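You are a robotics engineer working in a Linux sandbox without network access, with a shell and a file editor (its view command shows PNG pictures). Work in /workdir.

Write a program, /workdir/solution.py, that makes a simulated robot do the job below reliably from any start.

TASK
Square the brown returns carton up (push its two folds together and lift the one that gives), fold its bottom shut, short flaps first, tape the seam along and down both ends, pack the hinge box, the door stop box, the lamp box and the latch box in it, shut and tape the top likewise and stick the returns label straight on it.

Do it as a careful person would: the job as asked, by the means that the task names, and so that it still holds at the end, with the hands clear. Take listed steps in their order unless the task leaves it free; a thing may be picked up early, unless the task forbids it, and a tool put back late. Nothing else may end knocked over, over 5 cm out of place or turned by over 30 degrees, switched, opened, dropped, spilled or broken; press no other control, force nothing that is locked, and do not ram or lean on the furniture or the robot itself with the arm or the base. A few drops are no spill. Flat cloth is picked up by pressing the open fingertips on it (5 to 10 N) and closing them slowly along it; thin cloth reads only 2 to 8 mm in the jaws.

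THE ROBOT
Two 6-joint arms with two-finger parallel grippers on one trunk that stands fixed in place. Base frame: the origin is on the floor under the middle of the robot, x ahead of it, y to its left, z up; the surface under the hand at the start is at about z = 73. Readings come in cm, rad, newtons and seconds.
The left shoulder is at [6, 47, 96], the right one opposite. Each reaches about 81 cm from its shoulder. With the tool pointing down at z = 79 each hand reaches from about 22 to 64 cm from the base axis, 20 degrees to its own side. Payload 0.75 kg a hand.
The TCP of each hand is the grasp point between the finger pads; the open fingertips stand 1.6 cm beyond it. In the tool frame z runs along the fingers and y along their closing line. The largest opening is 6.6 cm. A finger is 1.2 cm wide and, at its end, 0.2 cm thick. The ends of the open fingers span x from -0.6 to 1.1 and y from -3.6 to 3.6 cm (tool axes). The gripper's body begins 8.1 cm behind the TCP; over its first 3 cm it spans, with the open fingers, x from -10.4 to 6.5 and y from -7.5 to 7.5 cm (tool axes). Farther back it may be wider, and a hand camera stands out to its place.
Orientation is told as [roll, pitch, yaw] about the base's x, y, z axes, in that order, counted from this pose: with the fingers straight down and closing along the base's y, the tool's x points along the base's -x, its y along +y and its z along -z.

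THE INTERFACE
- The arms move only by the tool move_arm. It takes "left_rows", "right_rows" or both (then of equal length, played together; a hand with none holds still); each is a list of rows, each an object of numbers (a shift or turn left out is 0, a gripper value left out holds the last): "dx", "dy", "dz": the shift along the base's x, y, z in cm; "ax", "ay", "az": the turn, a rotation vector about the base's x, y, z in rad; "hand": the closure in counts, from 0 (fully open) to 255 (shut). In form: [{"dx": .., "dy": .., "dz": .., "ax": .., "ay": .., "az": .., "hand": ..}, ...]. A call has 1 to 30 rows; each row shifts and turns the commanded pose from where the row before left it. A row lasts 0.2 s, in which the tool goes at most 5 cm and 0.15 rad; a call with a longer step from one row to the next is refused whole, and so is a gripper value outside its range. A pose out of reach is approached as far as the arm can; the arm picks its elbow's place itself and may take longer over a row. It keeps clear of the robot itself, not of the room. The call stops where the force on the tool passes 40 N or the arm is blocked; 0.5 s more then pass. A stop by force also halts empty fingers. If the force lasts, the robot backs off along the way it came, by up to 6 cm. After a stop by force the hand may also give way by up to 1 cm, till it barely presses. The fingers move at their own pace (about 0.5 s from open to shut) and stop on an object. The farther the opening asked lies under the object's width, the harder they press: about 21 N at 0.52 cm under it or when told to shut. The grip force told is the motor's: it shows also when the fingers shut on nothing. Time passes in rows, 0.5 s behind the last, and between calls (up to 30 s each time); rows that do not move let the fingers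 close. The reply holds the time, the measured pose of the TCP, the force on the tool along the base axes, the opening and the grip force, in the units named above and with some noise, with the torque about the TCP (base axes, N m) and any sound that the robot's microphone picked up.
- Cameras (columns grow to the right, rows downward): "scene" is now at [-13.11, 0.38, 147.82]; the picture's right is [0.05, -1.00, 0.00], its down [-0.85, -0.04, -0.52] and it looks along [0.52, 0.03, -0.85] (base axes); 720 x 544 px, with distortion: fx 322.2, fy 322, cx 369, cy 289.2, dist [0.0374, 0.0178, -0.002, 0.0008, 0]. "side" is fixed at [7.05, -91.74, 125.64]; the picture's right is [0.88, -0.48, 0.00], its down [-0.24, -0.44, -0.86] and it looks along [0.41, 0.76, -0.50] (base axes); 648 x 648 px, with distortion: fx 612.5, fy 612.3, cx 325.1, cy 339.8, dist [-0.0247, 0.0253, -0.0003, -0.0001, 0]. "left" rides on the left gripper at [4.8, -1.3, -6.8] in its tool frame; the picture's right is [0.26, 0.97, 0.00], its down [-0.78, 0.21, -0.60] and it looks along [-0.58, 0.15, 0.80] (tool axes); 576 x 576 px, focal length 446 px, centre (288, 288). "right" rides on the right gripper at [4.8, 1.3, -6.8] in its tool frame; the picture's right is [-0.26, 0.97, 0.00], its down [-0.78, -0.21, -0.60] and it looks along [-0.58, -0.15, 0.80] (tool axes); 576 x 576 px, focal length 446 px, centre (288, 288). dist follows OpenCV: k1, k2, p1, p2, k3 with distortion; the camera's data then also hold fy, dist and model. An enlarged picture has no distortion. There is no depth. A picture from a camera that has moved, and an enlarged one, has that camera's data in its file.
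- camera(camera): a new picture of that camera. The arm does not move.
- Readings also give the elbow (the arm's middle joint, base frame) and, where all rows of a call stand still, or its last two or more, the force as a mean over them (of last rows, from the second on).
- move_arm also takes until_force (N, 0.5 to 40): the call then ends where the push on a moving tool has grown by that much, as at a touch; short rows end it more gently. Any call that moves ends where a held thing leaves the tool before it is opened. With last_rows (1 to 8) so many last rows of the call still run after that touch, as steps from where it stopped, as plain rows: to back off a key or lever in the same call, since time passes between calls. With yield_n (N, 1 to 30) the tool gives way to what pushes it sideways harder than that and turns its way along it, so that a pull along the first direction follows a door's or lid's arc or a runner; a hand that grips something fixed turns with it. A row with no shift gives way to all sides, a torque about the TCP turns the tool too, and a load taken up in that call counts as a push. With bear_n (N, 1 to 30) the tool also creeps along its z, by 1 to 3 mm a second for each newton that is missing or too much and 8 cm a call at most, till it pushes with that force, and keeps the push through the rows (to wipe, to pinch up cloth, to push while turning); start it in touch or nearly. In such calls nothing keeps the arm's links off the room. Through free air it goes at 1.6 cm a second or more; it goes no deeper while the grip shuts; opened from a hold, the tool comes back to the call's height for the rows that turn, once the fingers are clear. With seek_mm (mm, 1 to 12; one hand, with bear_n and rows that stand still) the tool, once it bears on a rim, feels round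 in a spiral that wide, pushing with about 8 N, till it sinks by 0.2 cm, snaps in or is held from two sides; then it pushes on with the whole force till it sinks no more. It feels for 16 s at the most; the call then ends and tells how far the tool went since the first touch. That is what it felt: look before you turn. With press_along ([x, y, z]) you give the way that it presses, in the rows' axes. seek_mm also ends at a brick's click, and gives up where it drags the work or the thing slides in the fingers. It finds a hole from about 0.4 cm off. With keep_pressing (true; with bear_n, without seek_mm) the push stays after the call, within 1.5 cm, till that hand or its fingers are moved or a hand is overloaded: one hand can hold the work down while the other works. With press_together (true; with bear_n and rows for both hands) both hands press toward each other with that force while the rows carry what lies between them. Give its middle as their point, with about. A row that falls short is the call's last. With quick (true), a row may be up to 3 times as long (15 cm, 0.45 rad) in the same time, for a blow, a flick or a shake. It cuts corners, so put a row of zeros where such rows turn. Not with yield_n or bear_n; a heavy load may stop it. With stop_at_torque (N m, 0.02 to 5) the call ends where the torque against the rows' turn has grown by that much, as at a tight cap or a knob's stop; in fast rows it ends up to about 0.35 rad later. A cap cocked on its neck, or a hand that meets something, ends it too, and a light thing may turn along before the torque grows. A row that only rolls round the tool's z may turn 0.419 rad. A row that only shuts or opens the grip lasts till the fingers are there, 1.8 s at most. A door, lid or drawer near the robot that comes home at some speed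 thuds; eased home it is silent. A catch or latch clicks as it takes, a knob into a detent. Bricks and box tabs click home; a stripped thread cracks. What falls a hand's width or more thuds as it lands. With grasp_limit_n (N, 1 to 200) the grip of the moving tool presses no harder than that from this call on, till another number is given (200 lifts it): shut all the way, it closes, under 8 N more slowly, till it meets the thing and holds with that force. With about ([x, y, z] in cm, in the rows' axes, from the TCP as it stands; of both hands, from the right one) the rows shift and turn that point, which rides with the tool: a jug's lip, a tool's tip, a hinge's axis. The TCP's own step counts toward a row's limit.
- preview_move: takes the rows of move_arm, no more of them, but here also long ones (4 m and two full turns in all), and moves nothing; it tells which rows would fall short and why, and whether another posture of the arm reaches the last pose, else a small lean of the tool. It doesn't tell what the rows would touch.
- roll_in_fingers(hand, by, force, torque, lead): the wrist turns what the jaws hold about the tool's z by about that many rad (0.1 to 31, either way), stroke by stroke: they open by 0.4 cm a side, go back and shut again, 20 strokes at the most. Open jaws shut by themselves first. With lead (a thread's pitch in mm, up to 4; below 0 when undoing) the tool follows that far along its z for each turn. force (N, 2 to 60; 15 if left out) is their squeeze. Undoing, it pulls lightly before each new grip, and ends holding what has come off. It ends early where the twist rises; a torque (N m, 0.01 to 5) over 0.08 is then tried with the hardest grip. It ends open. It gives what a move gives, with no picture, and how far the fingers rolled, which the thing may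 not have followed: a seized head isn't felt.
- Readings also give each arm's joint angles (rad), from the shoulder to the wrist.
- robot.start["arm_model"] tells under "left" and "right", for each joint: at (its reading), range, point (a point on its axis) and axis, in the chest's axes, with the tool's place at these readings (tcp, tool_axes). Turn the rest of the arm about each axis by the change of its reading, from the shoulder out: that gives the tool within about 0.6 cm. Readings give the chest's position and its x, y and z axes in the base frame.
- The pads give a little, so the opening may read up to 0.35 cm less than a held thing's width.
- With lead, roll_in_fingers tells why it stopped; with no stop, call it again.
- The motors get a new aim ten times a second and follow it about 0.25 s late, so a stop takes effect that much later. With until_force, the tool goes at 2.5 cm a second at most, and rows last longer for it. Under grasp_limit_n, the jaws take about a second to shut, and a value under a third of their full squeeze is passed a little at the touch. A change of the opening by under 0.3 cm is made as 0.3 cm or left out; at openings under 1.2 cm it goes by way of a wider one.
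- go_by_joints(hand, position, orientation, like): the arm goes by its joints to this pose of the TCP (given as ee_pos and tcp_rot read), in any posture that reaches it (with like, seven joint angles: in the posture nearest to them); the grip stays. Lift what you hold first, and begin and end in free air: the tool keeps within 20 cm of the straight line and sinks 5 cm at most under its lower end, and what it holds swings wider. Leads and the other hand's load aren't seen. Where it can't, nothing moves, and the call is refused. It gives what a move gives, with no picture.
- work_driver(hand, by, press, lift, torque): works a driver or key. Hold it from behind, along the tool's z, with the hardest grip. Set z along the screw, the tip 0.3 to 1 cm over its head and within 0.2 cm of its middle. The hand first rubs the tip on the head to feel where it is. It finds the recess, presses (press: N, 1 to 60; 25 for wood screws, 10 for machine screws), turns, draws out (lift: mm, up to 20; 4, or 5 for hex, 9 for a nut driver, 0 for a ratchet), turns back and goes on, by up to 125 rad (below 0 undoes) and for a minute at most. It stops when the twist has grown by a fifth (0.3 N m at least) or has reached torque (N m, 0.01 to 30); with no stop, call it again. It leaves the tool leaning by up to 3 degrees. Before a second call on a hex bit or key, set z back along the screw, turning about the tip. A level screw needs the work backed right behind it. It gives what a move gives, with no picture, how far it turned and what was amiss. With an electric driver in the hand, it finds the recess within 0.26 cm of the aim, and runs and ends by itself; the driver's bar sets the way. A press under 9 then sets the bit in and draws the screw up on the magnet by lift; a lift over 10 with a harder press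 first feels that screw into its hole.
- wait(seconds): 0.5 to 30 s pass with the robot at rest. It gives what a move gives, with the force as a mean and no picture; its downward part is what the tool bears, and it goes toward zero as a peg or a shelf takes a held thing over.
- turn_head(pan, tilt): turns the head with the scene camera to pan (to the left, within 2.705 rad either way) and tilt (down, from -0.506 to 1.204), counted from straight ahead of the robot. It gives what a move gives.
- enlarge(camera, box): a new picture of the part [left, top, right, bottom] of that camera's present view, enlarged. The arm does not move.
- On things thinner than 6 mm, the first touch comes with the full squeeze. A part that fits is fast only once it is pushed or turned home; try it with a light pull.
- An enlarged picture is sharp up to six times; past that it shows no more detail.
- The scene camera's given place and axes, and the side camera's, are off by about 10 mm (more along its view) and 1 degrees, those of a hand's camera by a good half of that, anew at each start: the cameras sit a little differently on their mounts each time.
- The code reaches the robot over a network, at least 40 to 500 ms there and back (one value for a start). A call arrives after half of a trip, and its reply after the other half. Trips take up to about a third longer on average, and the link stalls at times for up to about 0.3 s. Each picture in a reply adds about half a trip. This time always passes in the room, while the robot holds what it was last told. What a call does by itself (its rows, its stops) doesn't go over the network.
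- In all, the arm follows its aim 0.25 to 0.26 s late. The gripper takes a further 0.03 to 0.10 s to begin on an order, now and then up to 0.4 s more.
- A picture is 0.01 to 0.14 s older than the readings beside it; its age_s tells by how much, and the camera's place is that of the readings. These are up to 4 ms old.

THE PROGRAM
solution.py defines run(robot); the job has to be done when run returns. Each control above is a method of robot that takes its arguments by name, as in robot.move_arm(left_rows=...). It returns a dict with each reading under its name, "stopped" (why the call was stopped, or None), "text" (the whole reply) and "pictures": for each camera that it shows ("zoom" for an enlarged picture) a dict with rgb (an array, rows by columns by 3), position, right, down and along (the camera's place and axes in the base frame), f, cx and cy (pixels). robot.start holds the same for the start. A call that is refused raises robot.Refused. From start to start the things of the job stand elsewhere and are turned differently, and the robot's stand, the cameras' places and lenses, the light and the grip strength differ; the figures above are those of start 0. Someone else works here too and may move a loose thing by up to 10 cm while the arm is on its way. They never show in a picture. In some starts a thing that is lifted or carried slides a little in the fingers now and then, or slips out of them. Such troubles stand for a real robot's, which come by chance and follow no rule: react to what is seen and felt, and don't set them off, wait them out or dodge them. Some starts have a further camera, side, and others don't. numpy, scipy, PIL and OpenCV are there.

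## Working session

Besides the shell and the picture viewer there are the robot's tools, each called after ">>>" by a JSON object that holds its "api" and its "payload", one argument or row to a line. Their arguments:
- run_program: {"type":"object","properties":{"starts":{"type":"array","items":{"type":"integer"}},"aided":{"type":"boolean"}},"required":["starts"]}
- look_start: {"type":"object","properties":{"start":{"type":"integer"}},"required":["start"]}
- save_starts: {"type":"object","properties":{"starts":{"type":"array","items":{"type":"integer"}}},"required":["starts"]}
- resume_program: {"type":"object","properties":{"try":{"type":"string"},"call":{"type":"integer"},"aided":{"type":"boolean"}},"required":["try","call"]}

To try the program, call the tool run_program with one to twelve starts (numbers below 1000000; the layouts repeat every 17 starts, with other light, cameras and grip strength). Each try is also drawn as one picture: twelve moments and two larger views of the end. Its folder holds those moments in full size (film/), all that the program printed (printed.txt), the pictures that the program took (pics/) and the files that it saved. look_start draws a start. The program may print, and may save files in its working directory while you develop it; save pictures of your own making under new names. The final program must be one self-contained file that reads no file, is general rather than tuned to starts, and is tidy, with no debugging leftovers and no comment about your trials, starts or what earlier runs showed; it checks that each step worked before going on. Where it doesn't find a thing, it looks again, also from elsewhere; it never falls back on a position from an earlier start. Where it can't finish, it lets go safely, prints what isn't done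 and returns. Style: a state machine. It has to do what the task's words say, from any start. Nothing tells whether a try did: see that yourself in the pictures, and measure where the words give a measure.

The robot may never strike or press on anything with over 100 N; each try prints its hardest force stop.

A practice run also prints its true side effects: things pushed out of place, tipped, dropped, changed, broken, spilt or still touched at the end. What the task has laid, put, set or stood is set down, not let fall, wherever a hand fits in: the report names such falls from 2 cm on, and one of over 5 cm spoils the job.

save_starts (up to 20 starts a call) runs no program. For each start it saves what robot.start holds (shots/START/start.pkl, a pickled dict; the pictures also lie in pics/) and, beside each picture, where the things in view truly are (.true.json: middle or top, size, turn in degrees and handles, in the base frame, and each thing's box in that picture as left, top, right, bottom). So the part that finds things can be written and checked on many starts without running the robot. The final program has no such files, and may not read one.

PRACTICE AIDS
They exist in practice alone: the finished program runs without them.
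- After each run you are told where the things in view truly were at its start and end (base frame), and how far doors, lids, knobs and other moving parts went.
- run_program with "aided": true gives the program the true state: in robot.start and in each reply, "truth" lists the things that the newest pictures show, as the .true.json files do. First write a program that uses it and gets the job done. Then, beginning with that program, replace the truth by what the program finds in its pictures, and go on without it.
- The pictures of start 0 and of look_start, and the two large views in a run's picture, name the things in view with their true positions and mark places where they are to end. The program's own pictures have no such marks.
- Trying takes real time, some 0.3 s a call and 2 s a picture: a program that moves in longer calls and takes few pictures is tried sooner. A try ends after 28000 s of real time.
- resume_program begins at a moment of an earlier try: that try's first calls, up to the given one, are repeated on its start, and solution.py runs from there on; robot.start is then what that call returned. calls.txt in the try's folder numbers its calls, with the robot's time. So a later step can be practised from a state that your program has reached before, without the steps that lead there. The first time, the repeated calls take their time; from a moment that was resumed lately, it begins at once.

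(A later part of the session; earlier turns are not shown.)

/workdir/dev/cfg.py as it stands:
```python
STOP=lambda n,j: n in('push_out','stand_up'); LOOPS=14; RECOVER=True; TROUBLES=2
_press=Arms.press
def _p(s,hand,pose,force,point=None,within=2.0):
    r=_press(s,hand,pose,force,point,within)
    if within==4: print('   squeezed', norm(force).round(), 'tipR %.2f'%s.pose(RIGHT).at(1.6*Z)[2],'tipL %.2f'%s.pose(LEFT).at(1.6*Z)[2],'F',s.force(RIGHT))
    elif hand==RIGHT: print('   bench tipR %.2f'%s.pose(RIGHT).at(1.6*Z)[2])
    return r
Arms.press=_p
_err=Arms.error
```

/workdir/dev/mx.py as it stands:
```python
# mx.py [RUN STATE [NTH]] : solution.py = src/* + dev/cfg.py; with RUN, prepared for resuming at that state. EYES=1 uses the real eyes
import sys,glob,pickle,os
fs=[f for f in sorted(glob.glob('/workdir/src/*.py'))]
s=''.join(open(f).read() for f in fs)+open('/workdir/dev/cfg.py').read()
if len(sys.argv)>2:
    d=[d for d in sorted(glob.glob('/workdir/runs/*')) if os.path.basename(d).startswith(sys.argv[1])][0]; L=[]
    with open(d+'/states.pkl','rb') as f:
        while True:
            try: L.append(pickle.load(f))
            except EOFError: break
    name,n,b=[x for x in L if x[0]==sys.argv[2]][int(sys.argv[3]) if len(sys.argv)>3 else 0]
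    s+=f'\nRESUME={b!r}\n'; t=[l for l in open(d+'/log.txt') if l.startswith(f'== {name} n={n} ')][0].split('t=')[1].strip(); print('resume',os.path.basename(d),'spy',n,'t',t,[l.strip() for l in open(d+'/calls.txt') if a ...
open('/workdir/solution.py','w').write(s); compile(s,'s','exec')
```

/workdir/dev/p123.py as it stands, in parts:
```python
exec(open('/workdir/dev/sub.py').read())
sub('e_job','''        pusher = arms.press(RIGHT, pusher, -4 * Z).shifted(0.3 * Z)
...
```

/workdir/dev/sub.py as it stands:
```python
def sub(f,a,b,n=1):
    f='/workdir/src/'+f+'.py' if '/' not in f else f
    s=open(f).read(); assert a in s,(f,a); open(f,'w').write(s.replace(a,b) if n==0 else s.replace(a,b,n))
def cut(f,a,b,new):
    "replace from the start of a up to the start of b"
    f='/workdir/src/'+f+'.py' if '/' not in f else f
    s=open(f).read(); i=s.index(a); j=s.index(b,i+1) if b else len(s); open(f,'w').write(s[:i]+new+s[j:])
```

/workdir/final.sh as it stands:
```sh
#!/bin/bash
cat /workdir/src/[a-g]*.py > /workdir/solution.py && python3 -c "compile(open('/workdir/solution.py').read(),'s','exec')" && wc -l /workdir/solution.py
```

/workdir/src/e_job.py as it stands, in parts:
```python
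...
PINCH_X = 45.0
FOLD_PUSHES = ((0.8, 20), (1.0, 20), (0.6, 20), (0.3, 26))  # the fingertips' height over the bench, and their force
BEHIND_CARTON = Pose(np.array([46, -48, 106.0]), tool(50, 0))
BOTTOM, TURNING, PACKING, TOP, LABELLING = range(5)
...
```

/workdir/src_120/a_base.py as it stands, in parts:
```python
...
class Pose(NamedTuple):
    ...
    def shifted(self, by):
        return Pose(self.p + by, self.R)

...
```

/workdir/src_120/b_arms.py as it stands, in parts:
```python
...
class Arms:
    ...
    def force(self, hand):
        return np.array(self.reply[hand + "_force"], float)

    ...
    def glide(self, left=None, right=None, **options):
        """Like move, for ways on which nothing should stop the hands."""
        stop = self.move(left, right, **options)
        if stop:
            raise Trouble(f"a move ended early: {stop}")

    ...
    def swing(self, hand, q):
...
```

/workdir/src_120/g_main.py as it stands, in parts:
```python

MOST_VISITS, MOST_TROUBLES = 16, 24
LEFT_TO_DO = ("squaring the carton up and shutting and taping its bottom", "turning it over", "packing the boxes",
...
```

>>> {"api": "run_program", "payload": {
  "starts": [69,73,55],
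  "aided": true
}}

```text
start 69: the program crashed; ended at 151 s after 122 calls; force stops 0; side effects: none; picture: runs/122_start69/film.png
truly, at the start (base frame, cm): brown returns carton middle [37.9, -13.5, 73.2], turned -93.0 degrees; hinge box middle [38.2, 7.6, 74.9], turned 83.0 degrees; brown returns carton inside top [33.5, -13.2, 81.8], turned -93.0 degrees; door stop box middle [39.4, 17.7, 75.4], turned 83.0 degrees; lamp box middle [30.4, 8.5, 76.3], turned 83.0 degrees; latch box middle [31.4, 18.7, 75.1], turned 83.0 degrees; returns label middle [50.9, 8.3, 80.5], turned -104.0 degrees; spares tray middle [34.8, 13.2, 73.6], turned 83.0 degrees; brown returns carton left wall middle [38.1, -10.0, 73.9], turned to 2.0 degrees (shut 90.0, open 0.0); label feeder middle [53.4, 7.6, 76.7], turned -104.0 degrees; brown returns carton left top flap middle [47.1, -10.4, 73.9], turned to 0.0 degrees (shut 90.0, open 0.0); brown returns carton front top flap middle [47.3, -14.0, 73.2], turned to 0.0 degrees (shut 90.0, open 0.0); brown returns carton left bottom flap middle [29.1, -9.5, 73.9], turned to 0.0 degrees (shut 90.0, open 0.0); brown returns carton front bottom flap middle [28.6, -13.0, 73.2], turned to 0.0 degrees (shut 90.0, open 0.0); brown returns carton back wall middle [37.0, -30.4, 74.2], turned to 178.0 degrees (shut 90.0, open 0.0); brown returns carton back top flap middle [46.4, -30.9, 74.2], turned to 0.0 degrees (shut 90.0, open 0.0)
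truly, at the end (base frame, cm): brown returns carton middle [41.0, -15.7, 73.2], turned -88.0 degrees; hinge box middle [38.2, 7.6, 74.9], turned 83.0 degrees; brown returns carton inside top [36.5, -15.8, 81.8], turned -88.0 degrees; door stop box middle [39.4, 17.7, 75.4], turned 83.0 degrees; lamp box middle [30.4, 8.5, 76.3], turned 83.0 degrees; latch box middle [31.4, 18.7, 75.1], turned 83.0 degrees; returns label middle [50.9, 8.3, 80.5], turned -104.0 degrees; brown returns carton right bottom flap middle [32.8, -36.3, 75.2], turned to 0.0 degrees (shut 90.0, open 0.0); brown returns carton back bottom flap middle [32.3, -32.5, 77.6], turned to 0.0 degrees (shut 90.0, open 0.0); blue tape gun middle [44.2, -57.8, 75.9], turned 3.0 degrees; brown returns carton right wall middle [41.8, -36.0, 75.2], turned to 13.7 degrees (shut 90.0, open 0.0); brown returns carton back wall middle [41.6, -32.2, 77.6], turned to 166.3 degrees (shut 90.0, open 0.0); brown returns carton right top flap middle [50.8, -35.6, 75.2], turned to -0.0 degrees (shut 90.0, open 0.0); brown returns carton back top flap middle [51.0, -31.8, 77.6], turned to 0.0 degrees (shut 90.0, open 0.0)
truly, parts that move: brown returns carton left wall turns from 90 (shut) to 0 (open) degrees: 2 at the start, 2 to 70.2 on the way, 13.7 at the end; brown returns carton left top flap turns from 90 (shut) to 0 (open) degrees: 0 at the start, 0 to 0 on the way, 0 at the end; brown returns carton front top flap turns from 90 (shut) to 0 (open) degrees: 0 at the start, 0 to 0.1 on the way, 0.1 at the end; brown returns carton left bottom flap turns from 90 (shut) to 0 (open) degrees: 0 at the start, 0 to 0 on the way, 0 at the end; brown returns carton front bottom flap turns from 90 (shut) to 0 (open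) degrees: 0 at the start, 0 to 0.1 on the way, 0.1 at the end; brown returns carton back wall turns from 90 (shut) to 0 (open) degrees: 178 at the start, 109.8 to 178 on the way, 166.3 at the end; brown returns carton back top flap turns from 90 (shut) to 0 (open) degrees: 0 at the start, 0 to 0 on the way, 0 at the end; brown returns carton back bottom flap turns from 90 (shut) to 0 (open) degrees: 0 at the start, 0 to 0 on the way, 0 at the end
Traceback (most recent call last):
  File "solution.py", line 3055, in run
    raise RuntimeError('development build')
RuntimeError: development build

start 73: the program crashed; ended at 167 s after 133 calls; force stops 0; side effects: none; picture: runs/122_start73/film.png
truly, at the start (base frame, cm): brown returns carton middle [46.9, -21.0, 73.2], turned -90.0 degrees; hinge box middle [36.1, 9.9, 74.9], turned 12.0 degrees; brown returns carton inside top [42.4, -21.0, 81.8], turned -90.0 degrees; door stop box middle [46.1, 12.0, 75.4], turned 12.0 degrees; lamp box middle [34.5, 17.5, 76.3], turned 12.0 degrees; latch box middle [44.5, 19.8, 75.1], turned 12.0 degrees; returns label middle [59.0, 9.5, 80.5], turned -65.0 degrees; brown returns carton left bottom flap middle [37.9, -17.6, 73.9], turned to 0.0 degrees (shut 90.0, open 0.0); brown returns carton front bottom flap middle [37.5, -21.1, 73.2], turned to 0.0 degrees (shut 90.0, open 0.0); brown returns carton back bottom flap middle [37.6, -38.1, 74.2], turned to 0.0 degrees (shut 90.0, open 0.0); spares tray middle [40.4, 14.9, 73.6], turned 12.0 degrees; brown returns carton left wall middle [46.9, -17.5, 73.9], turned to 2.0 degrees (shut 90.0, open 0.0); brown returns carton right bottom flap middle [38.0, -41.6, 73.5], turned to -0.0 degrees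 (shut 90.0, open 0.0); brown returns carton back wall middle [47.0, -38.0, 74.2], turned to 178.0 degrees (shut 90.0, open 0.0); brown returns carton right wall middle [47.0, -41.5, 73.5], turned to 2.0 degrees (shut 90.0, open 0.0); brown returns carton left top flap middle [55.9, -17.5, 73.9], turned to 0.0 degrees (shut 90.0, open 0.0)
truly, at the end (base frame, cm): brown returns carton middle [47.3, -16.3, 73.2], turned -90.0 degrees; hinge box middle [36.1, 9.9, 74.9], turned 12.0 degrees; brown returns carton inside top [42.8, -16.3, 81.8], turned -90.0 degrees; door stop box middle [46.1, 12.0, 75.4], turned 12.0 degrees; lamp box middle [34.5, 17.5, 76.3], turned 12.0 degrees; latch box middle [44.5, 19.8, 75.1], turned 12.0 degrees; returns label middle [59.0, 9.5, 80.5], turned -65.0 degrees; brown returns carton right bottom flap middle [38.3, -36.6, 75.0], turned to -0.2 degrees (shut 90.0, open 0.0); brown returns carton back bottom flap middle [37.9, -32.9, 77.3], turned to 0.0 degrees (shut 90.0, open 0.0); blue tape gun middle [48.0, -57.4, 75.9], turned 1.0 degrees; brown returns carton right wall middle [47.3, -36.6, 75.0], turned to 12.6 degrees (shut 90.0, open 0.0); brown returns carton back wall middle [47.3, -32.8, 77.3], turned to 167.4 degrees (shut 90.0, open 0.0); brown returns carton right top flap middle [56.3, -36.6, 75.0], turned to -0.1 degrees (shut 90.0, open 0.0); brown returns carton back top flap middle [56.7, -32.8, 77.3], turned to 0.0 degrees (shut 90.0, open 0.0)
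truly, parts that move: brown returns carton left bottom flap turns from 90 (shut) to 0 (open) degrees: 0 at the start, 0 to 0 on the way, -0 at the end; brown returns carton front bottom flap turns from 90 (shut) to 0 (open) degrees: 0 at the start, 0 to 0.2 on the way, 0.2 at the end; brown returns carton back bottom flap turns from 90 (shut) to 0 (open) degrees: 0 at the start, 0 to 0 on the way, 0 at the end; brown returns carton left wall turns from 90 (shut) to 0 (open) degrees: 2 at the start, 2 to 68.2 on the way, 12.6 at the end; brown returns carton right bottom flap turns from 90 (shut) to 0 (open) degrees: -0 at the start, -0.2 to -0 on the way, -0.2 at the end; brown returns carton back wall turns from 90 (shut) to 0 (open) degrees: 178 at the start, 111.8 to 178 on the way, 167.4 at the end; brown returns carton right wall turns from 90 (shut) to 0 (open) degrees: 2 at the start, 2 to 68.2 on the way, 12.6 at the end; brown returns carton left top flap turns from 90 (shut) to 0 (open) degrees: 0 at the start, 0 to 0 on the way, 0 at the end
Traceback (most recent call last):
  File "solution.py", line 3055, in run
    raise RuntimeError('development build')
RuntimeError: development build

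start 55: the program crashed; ended at 196 s after 120 calls; force stops 0; side effects: none; picture: runs/122_start55/film.png
truly, at the start (base frame, cm): brown returns carton middle [46.1, -14.3, 73.2], turned -106.0 degrees; hinge box middle [29.7, 10.4, 74.9], turned 8.0 degrees; brown returns carton inside top [41.8, -13.1, 81.8], turned -106.0 degrees; door stop box middle [39.8, 11.8, 75.4], turned 8.0 degrees; lamp box middle [28.6, 18.1, 76.3], turned 8.0 degrees; latch box middle [38.7, 19.7, 75.1], turned 8.0 degrees; returns label middle [52.4, 7.9, 80.5], turned -78.0 degrees; spares tray middle [34.3, 15.1, 73.6], turned 8.0 degrees; label feeder middle [55.0, 8.4, 76.7], turned -78.0 degrees; brown returns carton front bottom flap middle [37.1, -11.7, 73.2], turned to 0.0 degrees (shut 90.0, open 0.0); brown returns carton back bottom flap middle [32.5, -28.1, 74.2], turned to 0.0 degrees (shut 90.0, open 0.0); brown returns carton left bottom flap middle [38.4, -8.5, 73.9], turned to 0.0 degrees (shut 90.0, open 0.0); brown returns carton right bottom flap middle [31.9, -31.6, 73.5], turned to -0.0 degrees (shut 90.0, open 0.0); brown returns carton back wall middle [41.5, -30.6, 74.2], turned to 178.0 degrees (shut 90.0, open 0.0); brown returns carton left wall middle [47.1, -10.9, 73.9], turned to 2.0 degrees (shut 90.0, open 0.0); brown returns carton left top flap middle [55.7, -13.3, 73.9], turned to 0.0 degrees (shut 90.0, open 0.0)
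truly, at the end (base frame, cm): brown returns carton middle [41.6, -15.4, 73.2], turned -91.0 degrees; hinge box middle [29.7, 10.4, 74.9], turned 8.0 degrees; brown returns carton inside top [37.1, -15.4, 81.9], turned -91.0 degrees; door stop box middle [39.8, 11.8, 75.4], turned 8.0 degrees; lamp box middle [28.6, 18.1, 76.3], turned 8.0 degrees; latch box middle [38.7, 19.7, 75.1], turned 8.0 degrees; returns label middle [52.4, 7.9, 80.5], turned -78.0 degrees; brown returns carton right bottom flap middle [32.4, -35.6, 75.2], turned to -0.1 degrees (shut 90.0, open 0.0); brown returns carton back bottom flap middle [32.0, -31.8, 77.6], turned to 0.0 degrees (shut 90.0, open 0.0); blue tape gun middle [44.8, -60.4, 75.9], turned 0.0 degrees; brown returns carton right wall middle [41.4, -35.8, 75.2], turned to 13.7 degrees (shut 90.0, open 0.0); brown returns carton back wall middle [41.4, -32.0, 77.6], turned to 166.3 degrees (shut 90.0, open 0.0); brown returns carton right top flap middle [50.3, -35.8, 75.2], turned to -0.0 degrees (shut 90.0, open 0.0); brown returns carton back top flap middle [50.8, -32.1, 77.6], turned to 0.0 degrees (shut 90.0, open 0.0)
truly, parts that move: brown returns carton front bottom flap turns from 90 (shut) to 0 (open) degrees: 0 at the start, 0 to 0 on the way, -0 at the end; brown returns carton back bottom flap turns from 90 (shut) to 0 (open) degrees: 0 at the start, 0 to 0 on the way, 0 at the end; brown returns carton left bottom flap turns from 90 (shut) to 0 (open) degrees: 0 at the start, 0 to 0.4 on the way, 0.3 at the end; brown returns carton right bottom flap turns from 90 (shut) to 0 (open) degrees: -0 at the start, -0.1 to -0 on the way, -0.1 at the end; brown returns carton back wall turns from 90 (shut) to 0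 (open) degrees: 178 at the start, 110.4 to 178 on the way, 166.3 at the end; brown returns carton left wall turns from 90 (shut) to 0 (open) degrees: 2 at the start, 2 to 69.6 on the way, 13.7 at the end; brown returns carton left top flap turns from 90 (shut) to 0 (open) degrees: 0 at the start, 0 to 0 on the way, -0 at the end; brown returns carton front top flap turns from 90 (shut) to 0 (open) degrees: 0 at the start, 0 to 0.1 on the way, 0.1 at the end
Traceback (most recent call last):
  File "solution.py", line 3055, in run
    raise RuntimeError('development build')
RuntimeError: development build
```

```bash
cd /workdir; cp solution_120.py solution.py; for s in 69 73 55; do echo "#### $s"; sed -n '/== open_up/,$p' runs/122_start$s/log.txt | grep -v "see n=\|== recover\|== drag" | cut -c1-120 | head -30; done
```

```text
#### 69
== open_up n=93 t=107.7
    carton n=100 (40.5,-24.8) yaw -90 roll 90 th 2.1 N0 F0 L0 R0  q0.85 
   bench tipR 73.09
   squeezed 20.0 tipR 73.85 tipL 73.17 F [ -1.7 -13.5   0.5]
    carton n=122 (40.9,-23.8) yaw -88 roll 90 th 14.9 N0 F0 L0 R0  q0.83 
== push_out n=122 t=151.2
#### 73
== open_up n=104 t=121.9
    carton n=111 (45.5,-26.5) yaw -93 roll 90 th 2.4 N0 F0 L0 R0  q0.83 
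   bench tipR 73.12
   squeezed 20.0 tipR 73.87 tipL 73.05 F [  1.2 -16.1  -3.1]
    carton n=133 (46.9,-24.7) yaw -90 roll 90 th 13.8 N0 F0 L0 R0  q0.81 
== push_out n=133 t=166.6
#### 55
== open_up n=91 t=141.3
    carton n=98 (40.1,-24.9) yaw -93 roll 90 th 2.7 N0 F0 L0 R0  q0.83 
   bench tipR 73.24
   squeezed 20.0 tipR 73.89 tipL 73.03 F [ -2.6 -14.4   0.1]
    carton n=120 (41.1,-23.7) yaw -91 roll 90 th 14.9 N0 F0 L0 R0  q0.83 
== push_out n=120 t=195.0
```

```bash
cd /workdir && for f in runs/104_start*/log.txt runs/099_start*/log.txt; do grep -B1 -m1 "== push_out" $f | head -1 | grep -o "th [0-9.]*" | tr '\n' ' '; done; echo; grep -l "far flap is not in the fingers\|does not stand" runs/11[37]_start*/printed.txt runs/120_*/printed.txt; sed -n '/    def open_up/,/    def raised_edge/p' src/e_job.py
```

```text
th 14.6 th 15.1 th 16.3 th 15.9 th 14.5 th 16.0 th 14.6 th 15.0 th 16.1 th 14.8 th 15.0 th 15.9 th 15.5 th 16.4 th 15.5 th 15.9 th 15.6 th 20.0 th 15.3 th 14.8 
runs/117_start62/printed.txt
    def open_up(self):
        """Pushes the two folds together and lifts the right one, which gives."""
        arms, carton = self.arms, self.carton
        stop, pusher = self.fold_poses(carton)
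        e = carton.e
        arms.grip(LEFT, 0)
        arms.grip(RIGHT, JAW)
        self.travel(LEFT, [stop.shifted(9 * Z), stop, stop.shifted(2 * e)])
        self.travel(RIGHT, [pusher.shifted(9 * Z), pusher, pusher.shifted(-13 * e + 16 * Z)])
        self.unmoved()
        arms.reach(left=stop.shifted(0.8 * Z), right=pusher.shifted(0.8 * Z))
        stop = arms.press(LEFT, stop, -4 * Z)
        height, force = FOLD_PUSHES[self.openings % len(FOLD_PUSHES)]
        self.openings += 1
        pusher = arms.press(RIGHT, pusher, -4 * Z).shifted(height * Z)
        arms.glide(right=pusher.shifted(0.5 * Z))
        arms.reach(right=pusher, tolerance=0.1)
        arms.glide(left=Push(stop, -5 * Z + 4 * e), right=pusher.shifted(-2 * e), step=0.5)
        squeeze = -force * e
        pusher = arms.press(RIGHT, pusher.shifted(-2 * e), squeeze, within=4)
        swing = [pusher.shifted(WIDE * ((cos(a) - 1) * e + sin(a) * Z)) for a in range(80)]
        arms.glide(right=[Push(swing[a], squeeze) for a in (3, 6, 10, 14)], step=0.3)
        arms.glide(right=[Push(swing[a], squeeze * max(0, 1 - (a - 14) / 24)) for a in range(20, 45, 6)], step=1)
        if arms.error(RIGHT) @ e > -2:
            arms.glide(right=swing[50:75:6], step=1)
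            arms.glide(right=[swing[a].shifted((74 - a) / 22 * e) for a in range(66, 10, -8)], step=1.5)
        else:
            arms.glide(right=[Push(swing[a], -5 * e) for a in (26, 14, 2)] + [swing[2].shifted(2 * e)], step=1)
        arms.glide(left=stop.shifted(-0.5 * e + 10 * Z), right=swing[18].shifted(3 * e + 9 * Z))
        self.carton = carton.but(corner=15)
        self.park()
        if self.look(place=2, yaw=5, corner=12).corner < 10:
            raise Trouble("the carton has not opened")
        return self.push_out

    def raised_edge(self, carton):
```

```bash
cd /workdir && cat > dev/p124.py <<'EOF'
exec(open('/workdir/dev/sub.py').read())
sub('e_job','''FOLD_PUSHES = ((0.8, 20), (1.0, 20), (0.6, 20), (0.3, 26))  # the fingertips' height over the bench, and their force
''','''FOLD_PUSHES = ((0.8, 20), (0.6, 23), (0.95, 23), (0.75, 26), (0.3, 26))  # fingertip height in cm, and newtons
''')
sub('e_job','''        """Pushes the two folds together and lifts the right one, which gives."""
''','''        """Pushes the two folds together and lifts the right one, which gives.

        The push has most leverage level with that fold's hinge, so each new attempt takes another height and force.
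        """
''')
sub('e_job','''            arms.glide(right=swing[50:75:6], step=1)
            arms.glide(right=[swing[a].shifted((74 - a) / 22 * e) for a in range(66, 10, -8)], step=1.5)
''','''            arms.glide(right=swing[53:78:6], step=1)
            arms.glide(right=[swing[a].shifted((77 - a) / 23 * e) for a in range(66, 10, -8)], step=1.5)
''')
sub('g_main','MOST_VISITS, MOST_TROUBLES = 16, 24','MOST_VISITS, MOST_TROUBLES = 22, 24')
EOF
python3 dev/p124.py; python3 dev/names.py; sed -i "s/n in('push_out','stand_up')/n in('square_up',)/" dev/cfg.py; python3 dev/mx.py
```

```text
undefined set() {'_replace'}
unused ['run']
long [] 2919
```

>>> {"api": "run_program", "payload": {
  "starts": [73,76],
  "aided": true
}}

```text
start 73: the program crashed; ended at 215 s after 165 calls; force stops 0; side effects: returns carton back bottom is still touched; picture: runs/123_start73/film.png
truly, at the start (base frame, cm): brown returns carton middle [46.9, -21.0, 73.2], turned -90.0 degrees; hinge box middle [36.1, 9.9, 74.9], turned 12.0 degrees; brown returns carton inside top [42.4, -21.0, 81.8], turned -90.0 degrees; door stop box middle [46.1, 12.0, 75.4], turned 12.0 degrees; lamp box middle [34.5, 17.5, 76.3], turned 12.0 degrees; latch box middle [44.5, 19.8, 75.1], turned 12.0 degrees; returns label middle [59.0, 9.5, 80.5], turned -65.0 degrees; brown returns carton left bottom flap middle [37.9, -17.6, 73.9], turned to 0.0 degrees (shut 90.0, open 0.0); brown returns carton front bottom flap middle [37.5, -21.1, 73.2], turned to 0.0 degrees (shut 90.0, open 0.0); brown returns carton back bottom flap middle [37.6, -38.1, 74.2], turned to 0.0 degrees (shut 90.0, open 0.0); spares tray middle [40.4, 14.9, 73.6], turned 12.0 degrees; brown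 returns carton left wall middle [46.9, -17.5, 73.9], turned to 2.0 degrees (shut 90.0, open 0.0); brown returns carton right bottom flap middle [38.0, -41.6, 73.5], turned to -0.0 degrees (shut 90.0, open 0.0); brown returns carton back wall middle [47.0, -38.0, 74.2], turned to 178.0 degrees (shut 90.0, open 0.0); brown returns carton right wall middle [47.0, -41.5, 73.5], turned to 2.0 degrees (shut 90.0, open 0.0); brown returns carton left top flap middle [55.9, -17.5, 73.9], turned to 0.0 degrees (shut 90.0, open 0.0)
truly, at the end (base frame, cm): brown returns carton middle [31.4, -17.2, 86.6], turned -53.0 degrees; hinge box middle [36.1, 9.9, 74.9], turned 12.0 degrees; brown returns carton inside top [38.3, -12.0, 91.1], turned -53.0 degrees; door stop box middle [46.1, 12.0, 75.4], turned 12.0 degrees; lamp box middle [34.5, 17.5, 76.3], turned 12.0 degrees; latch box middle [44.5, 19.8, 75.1], turned 12.0 degrees; returns label middle [59.0, 9.5, 80.5], turned -65.0 degrees; brown returns carton back bottom flap middle [46.7, -25.2, 96.0], turned to -4.1 degrees (shut 90.0, open 0.0); brown returns carton right bottom flap middle [46.0, -31.1, 95.6], turned to 0.1 degrees (shut 90.0, open 0.0); brown returns carton back wall middle [46.5, -25.3, 86.7], turned to 156.3 degrees (shut 90.0, open 0.0); brown returns carton right wall middle [46.0, -31.1, 86.7], turned to 23.7 degrees (shut 90.0, open 0.0); brown returns carton front bottom flap middle [31.4, -17.2, 96.0], turned to 0.2 degrees (shut 90.0, open 0.0); brown returns carton right top flap middle [46.0, -31.0, 77.7], turned to 1.3 degrees (shut 90.0, open 0.0); brown returns carton back top flap middle [46.5, -25.3, 77.3], turned to -0.1 degrees (shut 90.0, open 0.0); brown returns carton left bottom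 flap middle [31.9, -11.5, 95.7], turned to -0.0 degrees (shut 90.0, open 0.0); brown returns carton left wall middle [31.9, -11.5, 86.7], turned to 23.7 degrees (shut 90.0, open 0.0)
truly, parts that move: brown returns carton left bottom flap turns from 90 (shut) to 0 (open) degrees: 0 at the start, 0 to 0 on the way, -0 at the end; brown returns carton front bottom flap turns from 90 (shut) to 0 (open) degrees: 0 at the start, 0 to 0.2 on the way, 0.2 at the end; brown returns carton back bottom flap turns from 90 (shut) to 0 (open) degrees: 0 at the start, -20.2 to 0 on the way, -4.1 at the end; brown returns carton left wall turns from 90 (shut) to 0 (open) degrees: 2 at the start, 2 to 72.9 on the way, 23.7 at the end; brown returns carton right bottom flap turns from 90 (shut) to 0 (open) degrees: -0 at the start, -0 to 0.1 on the way, 0.1 at the end; brown returns carton back wall turns from 90 (shut) to 0 (open) degrees: 178 at the start, 107.1 to 178 on the way, 156.3 at the end; brown returns carton right wall turns from 90 (shut) to 0 (open) degrees: 2 at the start, 2 to 72.9 on the way, 23.7 at the end; brown returns carton left top flap turns from 90 (shut) to 0 (open) degrees: 0 at the start, 0 to 0 on the way, 0 at the end
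Traceback (most recent call last):
  File "solution.py", line 3058, in run
    raise RuntimeError('development build')
RuntimeError: development build

start 76: the program crashed; ended at 195 s after 129 calls; force stops 0; side effects: returns carton back bottom is still touched; picture: runs/123_start76/film.png
truly, at the start (base frame, cm): brown returns carton middle [37.8, -5.2, 73.2], turned -84.0 degrees; hinge box middle [37.2, 20.4, 74.9], turned 79.0 degrees; brown returns carton inside top [33.4, -5.7, 81.8], turned -84.0 degrees; door stop box middle [39.1, 30.5, 75.4], turned 79.0 degrees; lamp box middle [29.5, 21.9, 76.3], turned 79.0 degrees; latch box middle [31.3, 32.0, 75.1], turned 79.0 degrees; returns label middle [55.6, 23.1, 80.5], turned -115.0 degrees; brown returns carton left bottom flap middle [28.5, -2.7, 73.9], turned to 0.0 degrees (shut 90.0, open 0.0); brown returns carton front bottom flap middle [28.5, -6.2, 73.2], turned to 0.0 degrees (shut 90.0, open 0.0); brown returns carton left wall middle [37.4, -1.7, 73.9], turned to 2.0 degrees (shut 90.0, open 0.0); brown returns carton back bottom flap middle [30.3, -23.1, 74.2], turned to 0.0 degrees (shut 90.0, open 0.0); brown returns carton back wall middle [39.6, -22.1, 74.2], turned to 178.0 degrees (shut 90.0, open 0.0); brown returns carton left top flap middle [46.4, -0.7, 73.9], turned to 0.0 degrees (shut 90.0, open 0.0); brown returns carton front top flap middle [47.1, -4.2, 73.2], turned to 0.0 degrees (shut 90.0, open 0.0); spares tray middle [34.3, 26.3, 73.6], turned 79.0 degrees; label feeder middle [58.0, 21.9, 76.7], turned -115.0 degrees
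truly, at the end (base frame, cm): brown returns carton middle [30.6, -15.8, 86.6], turned -50.0 degrees; hinge box middle [37.2, 20.4, 74.9], turned 79.0 degrees; brown returns carton inside top [37.3, -10.3, 91.1], turned -50.0 degrees; door stop box middle [39.1, 30.5, 75.4], turned 79.0 degrees; lamp box middle [29.5, 21.9, 76.3], turned 79.0 degrees; latch box middle [31.3, 32.0, 75.1], turned 79.0 degrees; returns label middle [55.6, 23.1, 80.5], turned -115.0 degrees; brown returns carton back bottom flap middle [46.5, -22.7, 96.0], turned to -4.6 degrees (shut 90.0, open 0.0); brown returns carton right bottom flap middle [46.0, -28.8, 95.6], turned to 0.0 degrees (shut 90.0, open 0.0); brown returns carton back wall middle [46.2, -22.9, 86.6], turned to 155.4 degrees (shut 90.0, open 0.0); brown returns carton right wall middle [46.0, -28.8, 86.6], turned to 24.6 degrees (shut 90.0, open 0.0); brown returns carton front bottom flap middle [30.6, -15.8, 96.0], turned to 0.1 degrees (shut 90.0, open 0.0); brown returns carton back top flap middle [46.2, -22.9, 77.3], turned to 0.0 degrees (shut 90.0, open 0.0); brown returns carton right top flap middle [46.0, -28.7, 77.7], turned to 1.2 degrees (shut 90.0, open 0.0); brown returns carton left bottom flap middle [30.8, -10.0, 95.6], turned to 0.2 degrees (shut 90.0, open 0.0); brown returns carton left wall middle [30.8, -10.0, 86.6], turned to 24.6 degrees (shut 90.0, open 0.0)
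truly, parts that move: brown returns carton left bottom flap turns from 90 (shut) to 0 (open) degrees: 0 at the start, 0 to 0.4 on the way, 0.2 at the end; brown returns carton front bottom flap turns from 90 (shut) to 0 (open) degrees: 0 at the start, 0 to 0.1 on the way, 0.1 at the end; brown returns carton left wall turns from 90 (shut) to 0 (open) degrees: 2 at the start, 2 to 73.9 on the way, 24.6 at the end; brown returns carton back bottom flap turns from 90 (shut) to 0 (open) degrees: 0 at the start, -19.2 to 0.3 on the way, -4.6 at the end; brown returns carton back wall turns from 90 (shut) to 0 (open) degrees: 178 at the start, 106.1 to 178 on the way, 155.4 at the end; brown returns carton left top flap turns from 90 (shut) to 0 (open) degrees: 0 at the start, -1.5 to 0.1 on the way, -1.4 at the end; brown returns carton front top flap turns from 90 (shut) to 0 (open) degrees: 0 at the start, 0 to 2 on the way, 1.4 at the end; brown returns carton back top flap turns from 90 (shut) to 0 (open) degrees: 0 at the start, -0.9 to 0 on the way, 0 at the end
Traceback (most recent call last):
  File "solution.py", line 3058, in run
    raise RuntimeError('development build')
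RuntimeError: development build
```

```bash
cd /workdir; cp solution_120.py solution.py; for s in 73 76; do echo "#### $s"; sed -n '/== open_up/,$p' runs/123_start$s/log.txt | grep -v "see n=\|== recover\|== drag" | cut -c1-120 | head -24; done; cat src/[a-g]*.py | grep -n -i "#\|print(" | grep -v "# ------" | cut -c1-170; cat src/[a-g]*.py | grep -n -i -w "open\|truth\|pickle\|trial\|trials\|debug" | grep -v '"""' | cut -c1-140
```

```text
#### 73
== open_up n=123 t=144.3
    carton n=130 (45.2,-26.5) yaw -93 roll 90 th 2.7 N0 F0 L0 R0  q0.83 
   bench tipR 73.13
   squeezed 20.0 tipR 73.96 tipL 73.12 F [ -1.1 -16.8   0.1]
    carton n=151 (46.9,-25.8) yaw -87 roll 90 th 15.2 N0 F0 L0 R0  q0.81 
== push_out n=151 t=188.4
== stand_up n=151 t=188.4
    carton n=155 (47.1,-25.8) yaw -87 roll 90 th 14.8 N0 F0 L0 R0  q0.82 
    carton n=161 (39.0,-21.8) yaw -54 roll -2 th 23.8 N-0 F-9 L-1 R2  q0.66 
    carton n=163 (38.7,-21.9) yaw -55 roll -0 th 24.1 N1 F-9 L-1 R1  q0.68 
== pinch_far_flap n=164 t=214.2
== square_up n=165 t=215.3
#### 76
== open_up n=89 t=117.5
    carton n=96 (44.7,-9.3) yaw -89 roll 90 th 3.1 N0 F0 L0 R0  q0.82 
   bench tipR 73.17
   squeezed 20.0 tipR 74.21 tipL 73.01 F [ -3.6 -20.6   2.1]
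    carton n=115 (45.5,-8.0) yaw -85 roll 90 th 16.1 N0 F0 L0 R0  q0.87 
== push_out n=115 t=166.0
== stand_up n=115 t=166.0
    carton n=119 (45.4,-7.9) yaw -85 roll 90 th 16.9 N0 F0 L0 R0  q0.84 
    carton n=125 (38.8,-19.3) yaw -51 roll -2 th 24.4 N-0 F-8 L-1 R1  q0.66 
    carton n=127 (38.3,-19.6) yaw -51 roll -0 th 24.5 N0 F-7 L-1 R-2  q0.69 
== pinch_far_flap n=128 t=193.7
== square_up n=129 t=194.9
763:# The tape gun's frame lies in the middle of its handle: x toward the head, y to the side of the roll.
1553:FOLD_PUSHES = ((0.8, 20), (0.6, 23), (0.95, 23), (0.75, 26), (0.3, 26))  # fingertip height in cm, and newtons
2123:ONE_TIP, TWO_TIPS = 14, 23  # newtons that fingertips may press with, without digging into the card
2775:            print("Not done: the label does not lie straight on the carton.")
2894:            print(f"{state.__name__}: {trouble}")
2899:        print("Not done:", "; ".join(LEFT_TO_DO[self.stage:]) + ".")
2906:            print(f"The hands are not clear: {trouble}")
2918:        print("Not done: putting the tape gun back.")
1107:            trials = np.tile(mean, (count, 1))
1108:            trials[2:, free] += self.rng.normal(size=(count - 2, len(free))) @ np.linalg.cholesky(shape).T
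1109:            trials[1] = best
1110:            elite = trials[np.argsort(-score(trials, sigma))[:count // 7]]
1175:                trials = np.tile(best, (70, 1))
1176:                trials[1:, flap] = np.linspace(-30, 140, 69)
1177:                best = trials[np.argmax(score(trials, MEDIUM))]
1716:        goal = self.best("open the carton", places, room,
```

```bash
cd /workdir && rm -rf src_124 && cp -r src src_124 && ./final.sh && python3 dev/names.py && wc -l solution.py && diff <(cat solution_120.py) solution.py
```

```text
2918 /workdir/solution.py
undefined set() {'_replace'}
unused ['run']
long [] 2919
2918 solution.py
1552a1553
> FOLD_PUSHES = ((0.8, 20), (0.6, 23), (0.95, 23), (0.75, 26), (0.3, 26))  # fingertip height in cm, and newtons
1568,1569c1569,1570
<         self.stage, self.troubles, self.errands = BOTTOM, 0, 0
<         self.squeeze, self.overbend, self.spread, self.lean, self.bearing, self.slant = 20, 129, 15, 3.5, 0, 0.1
---
>         self.stage, self.troubles, self.errands, self.openings = BOTTOM, 0, 0, 0
>         self.overbend, self.spread, self.lean, self.bearing, self.slant = 129, 15, 3.5, 0, 0.1
1736c1737,1740
<         """Pushes the two folds together and lifts the right one, which gives."""
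---
>         """Pushes the two folds together and lifts the right one, which gives.
> 
>         The push has most leverage level with that fold's hinge, so each new attempt takes another height and force.
>         """
1747c1751,1753
<         pusher = arms.press(RIGHT, pusher, -4 * Z).shifted(0.3 * Z)
---
>         height, force = FOLD_PUSHES[self.openings % len(FOLD_PUSHES)]
>         self.openings += 1
>         pusher = arms.press(RIGHT, pusher, -4 * Z).shifted(height * Z)
1751c1757
<         squeeze, self.squeeze = -self.squeeze * e, min(self.squeeze + 3, 26)
---
>         squeeze = -force * e
1757,1758c1763,1764
<             arms.glide(right=swing[50:75:6], step=1)
<             arms.glide(right=[swing[a].shifted((74 - a) / 22 * e) for a in range(66, 10, -8)], step=1.5)
---
>             arms.glide(right=swing[53:78:6], step=1)
>             arms.glide(right=[swing[a].shifted((77 - a) / 23 * e) for a in range(66, 10, -8)], step=1.5)
2773c2779
< MOST_VISITS, MOST_TROUBLES = 16, 24
---
> MOST_VISITS, MOST_TROUBLES = 22, 24
```

```bash
cd /workdir && cp solution_120.py solution.py && cmp solution.py solution_120.py && python3 -m py_compile solution.py && python3 dev/names.py; echo "--- file/truth use:"; grep -nE "open\(|truth|pickle|np\.load|imread|imwrite" solution.py | head; echo "--- batch 120 logs:"; for d in runs/120_start*; do echo "== $d"; tail -n 12 $d/printed.txt | cut -c1-170; done
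```

```text
undefined set() {'_replace'}
unused ['run']
long [] 2919
--- file/truth use:
--- batch 120 logs:
== runs/120_start68
== runs/120_start69
open_up: the carton has not opened
open_up: the carton has not opened
open_up: the carton has not opened
open_up: the carton has not opened
open_up: the carton has not opened
== runs/120_start70
fetch_gun: a move ended early: stopped in row 10 (right hand): the held thing left the tool; the commanded pose is now the measured one
== runs/120_start71
open_up: the right hand finds nothing to press on
== runs/120_start72
open_up: the carton has not opened
== runs/120_start73
open_up: the carton has not opened
open_up: the carton has not opened
open_up: the carton has not opened
open_up: the carton has not opened
open_up: the carton has not opened
open_up: the carton has not opened
open_up: the carton has not opened
open_up: the carton has not opened
Not done: squaring the carton up and shutting and taping its bottom; turning it over; packing the boxes; shutting and taping its top; sticking the label on.
== runs/120_start74
square_up: a move ended early: left hand out of reach, approached as far as the arm can: row 9 (row 9: the arm can't take that pose from this posture; short by 0.3 cm and
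== runs/120_start75
check_tape: the tape has a gap
== runs/120_start76
open_up: the carton has not opened
return_gun: the tape gun does not sit in the fingers as it should
check_tape: the tape has a gap
== runs/120_start77
== runs/120_start78
== runs/120_start79
```

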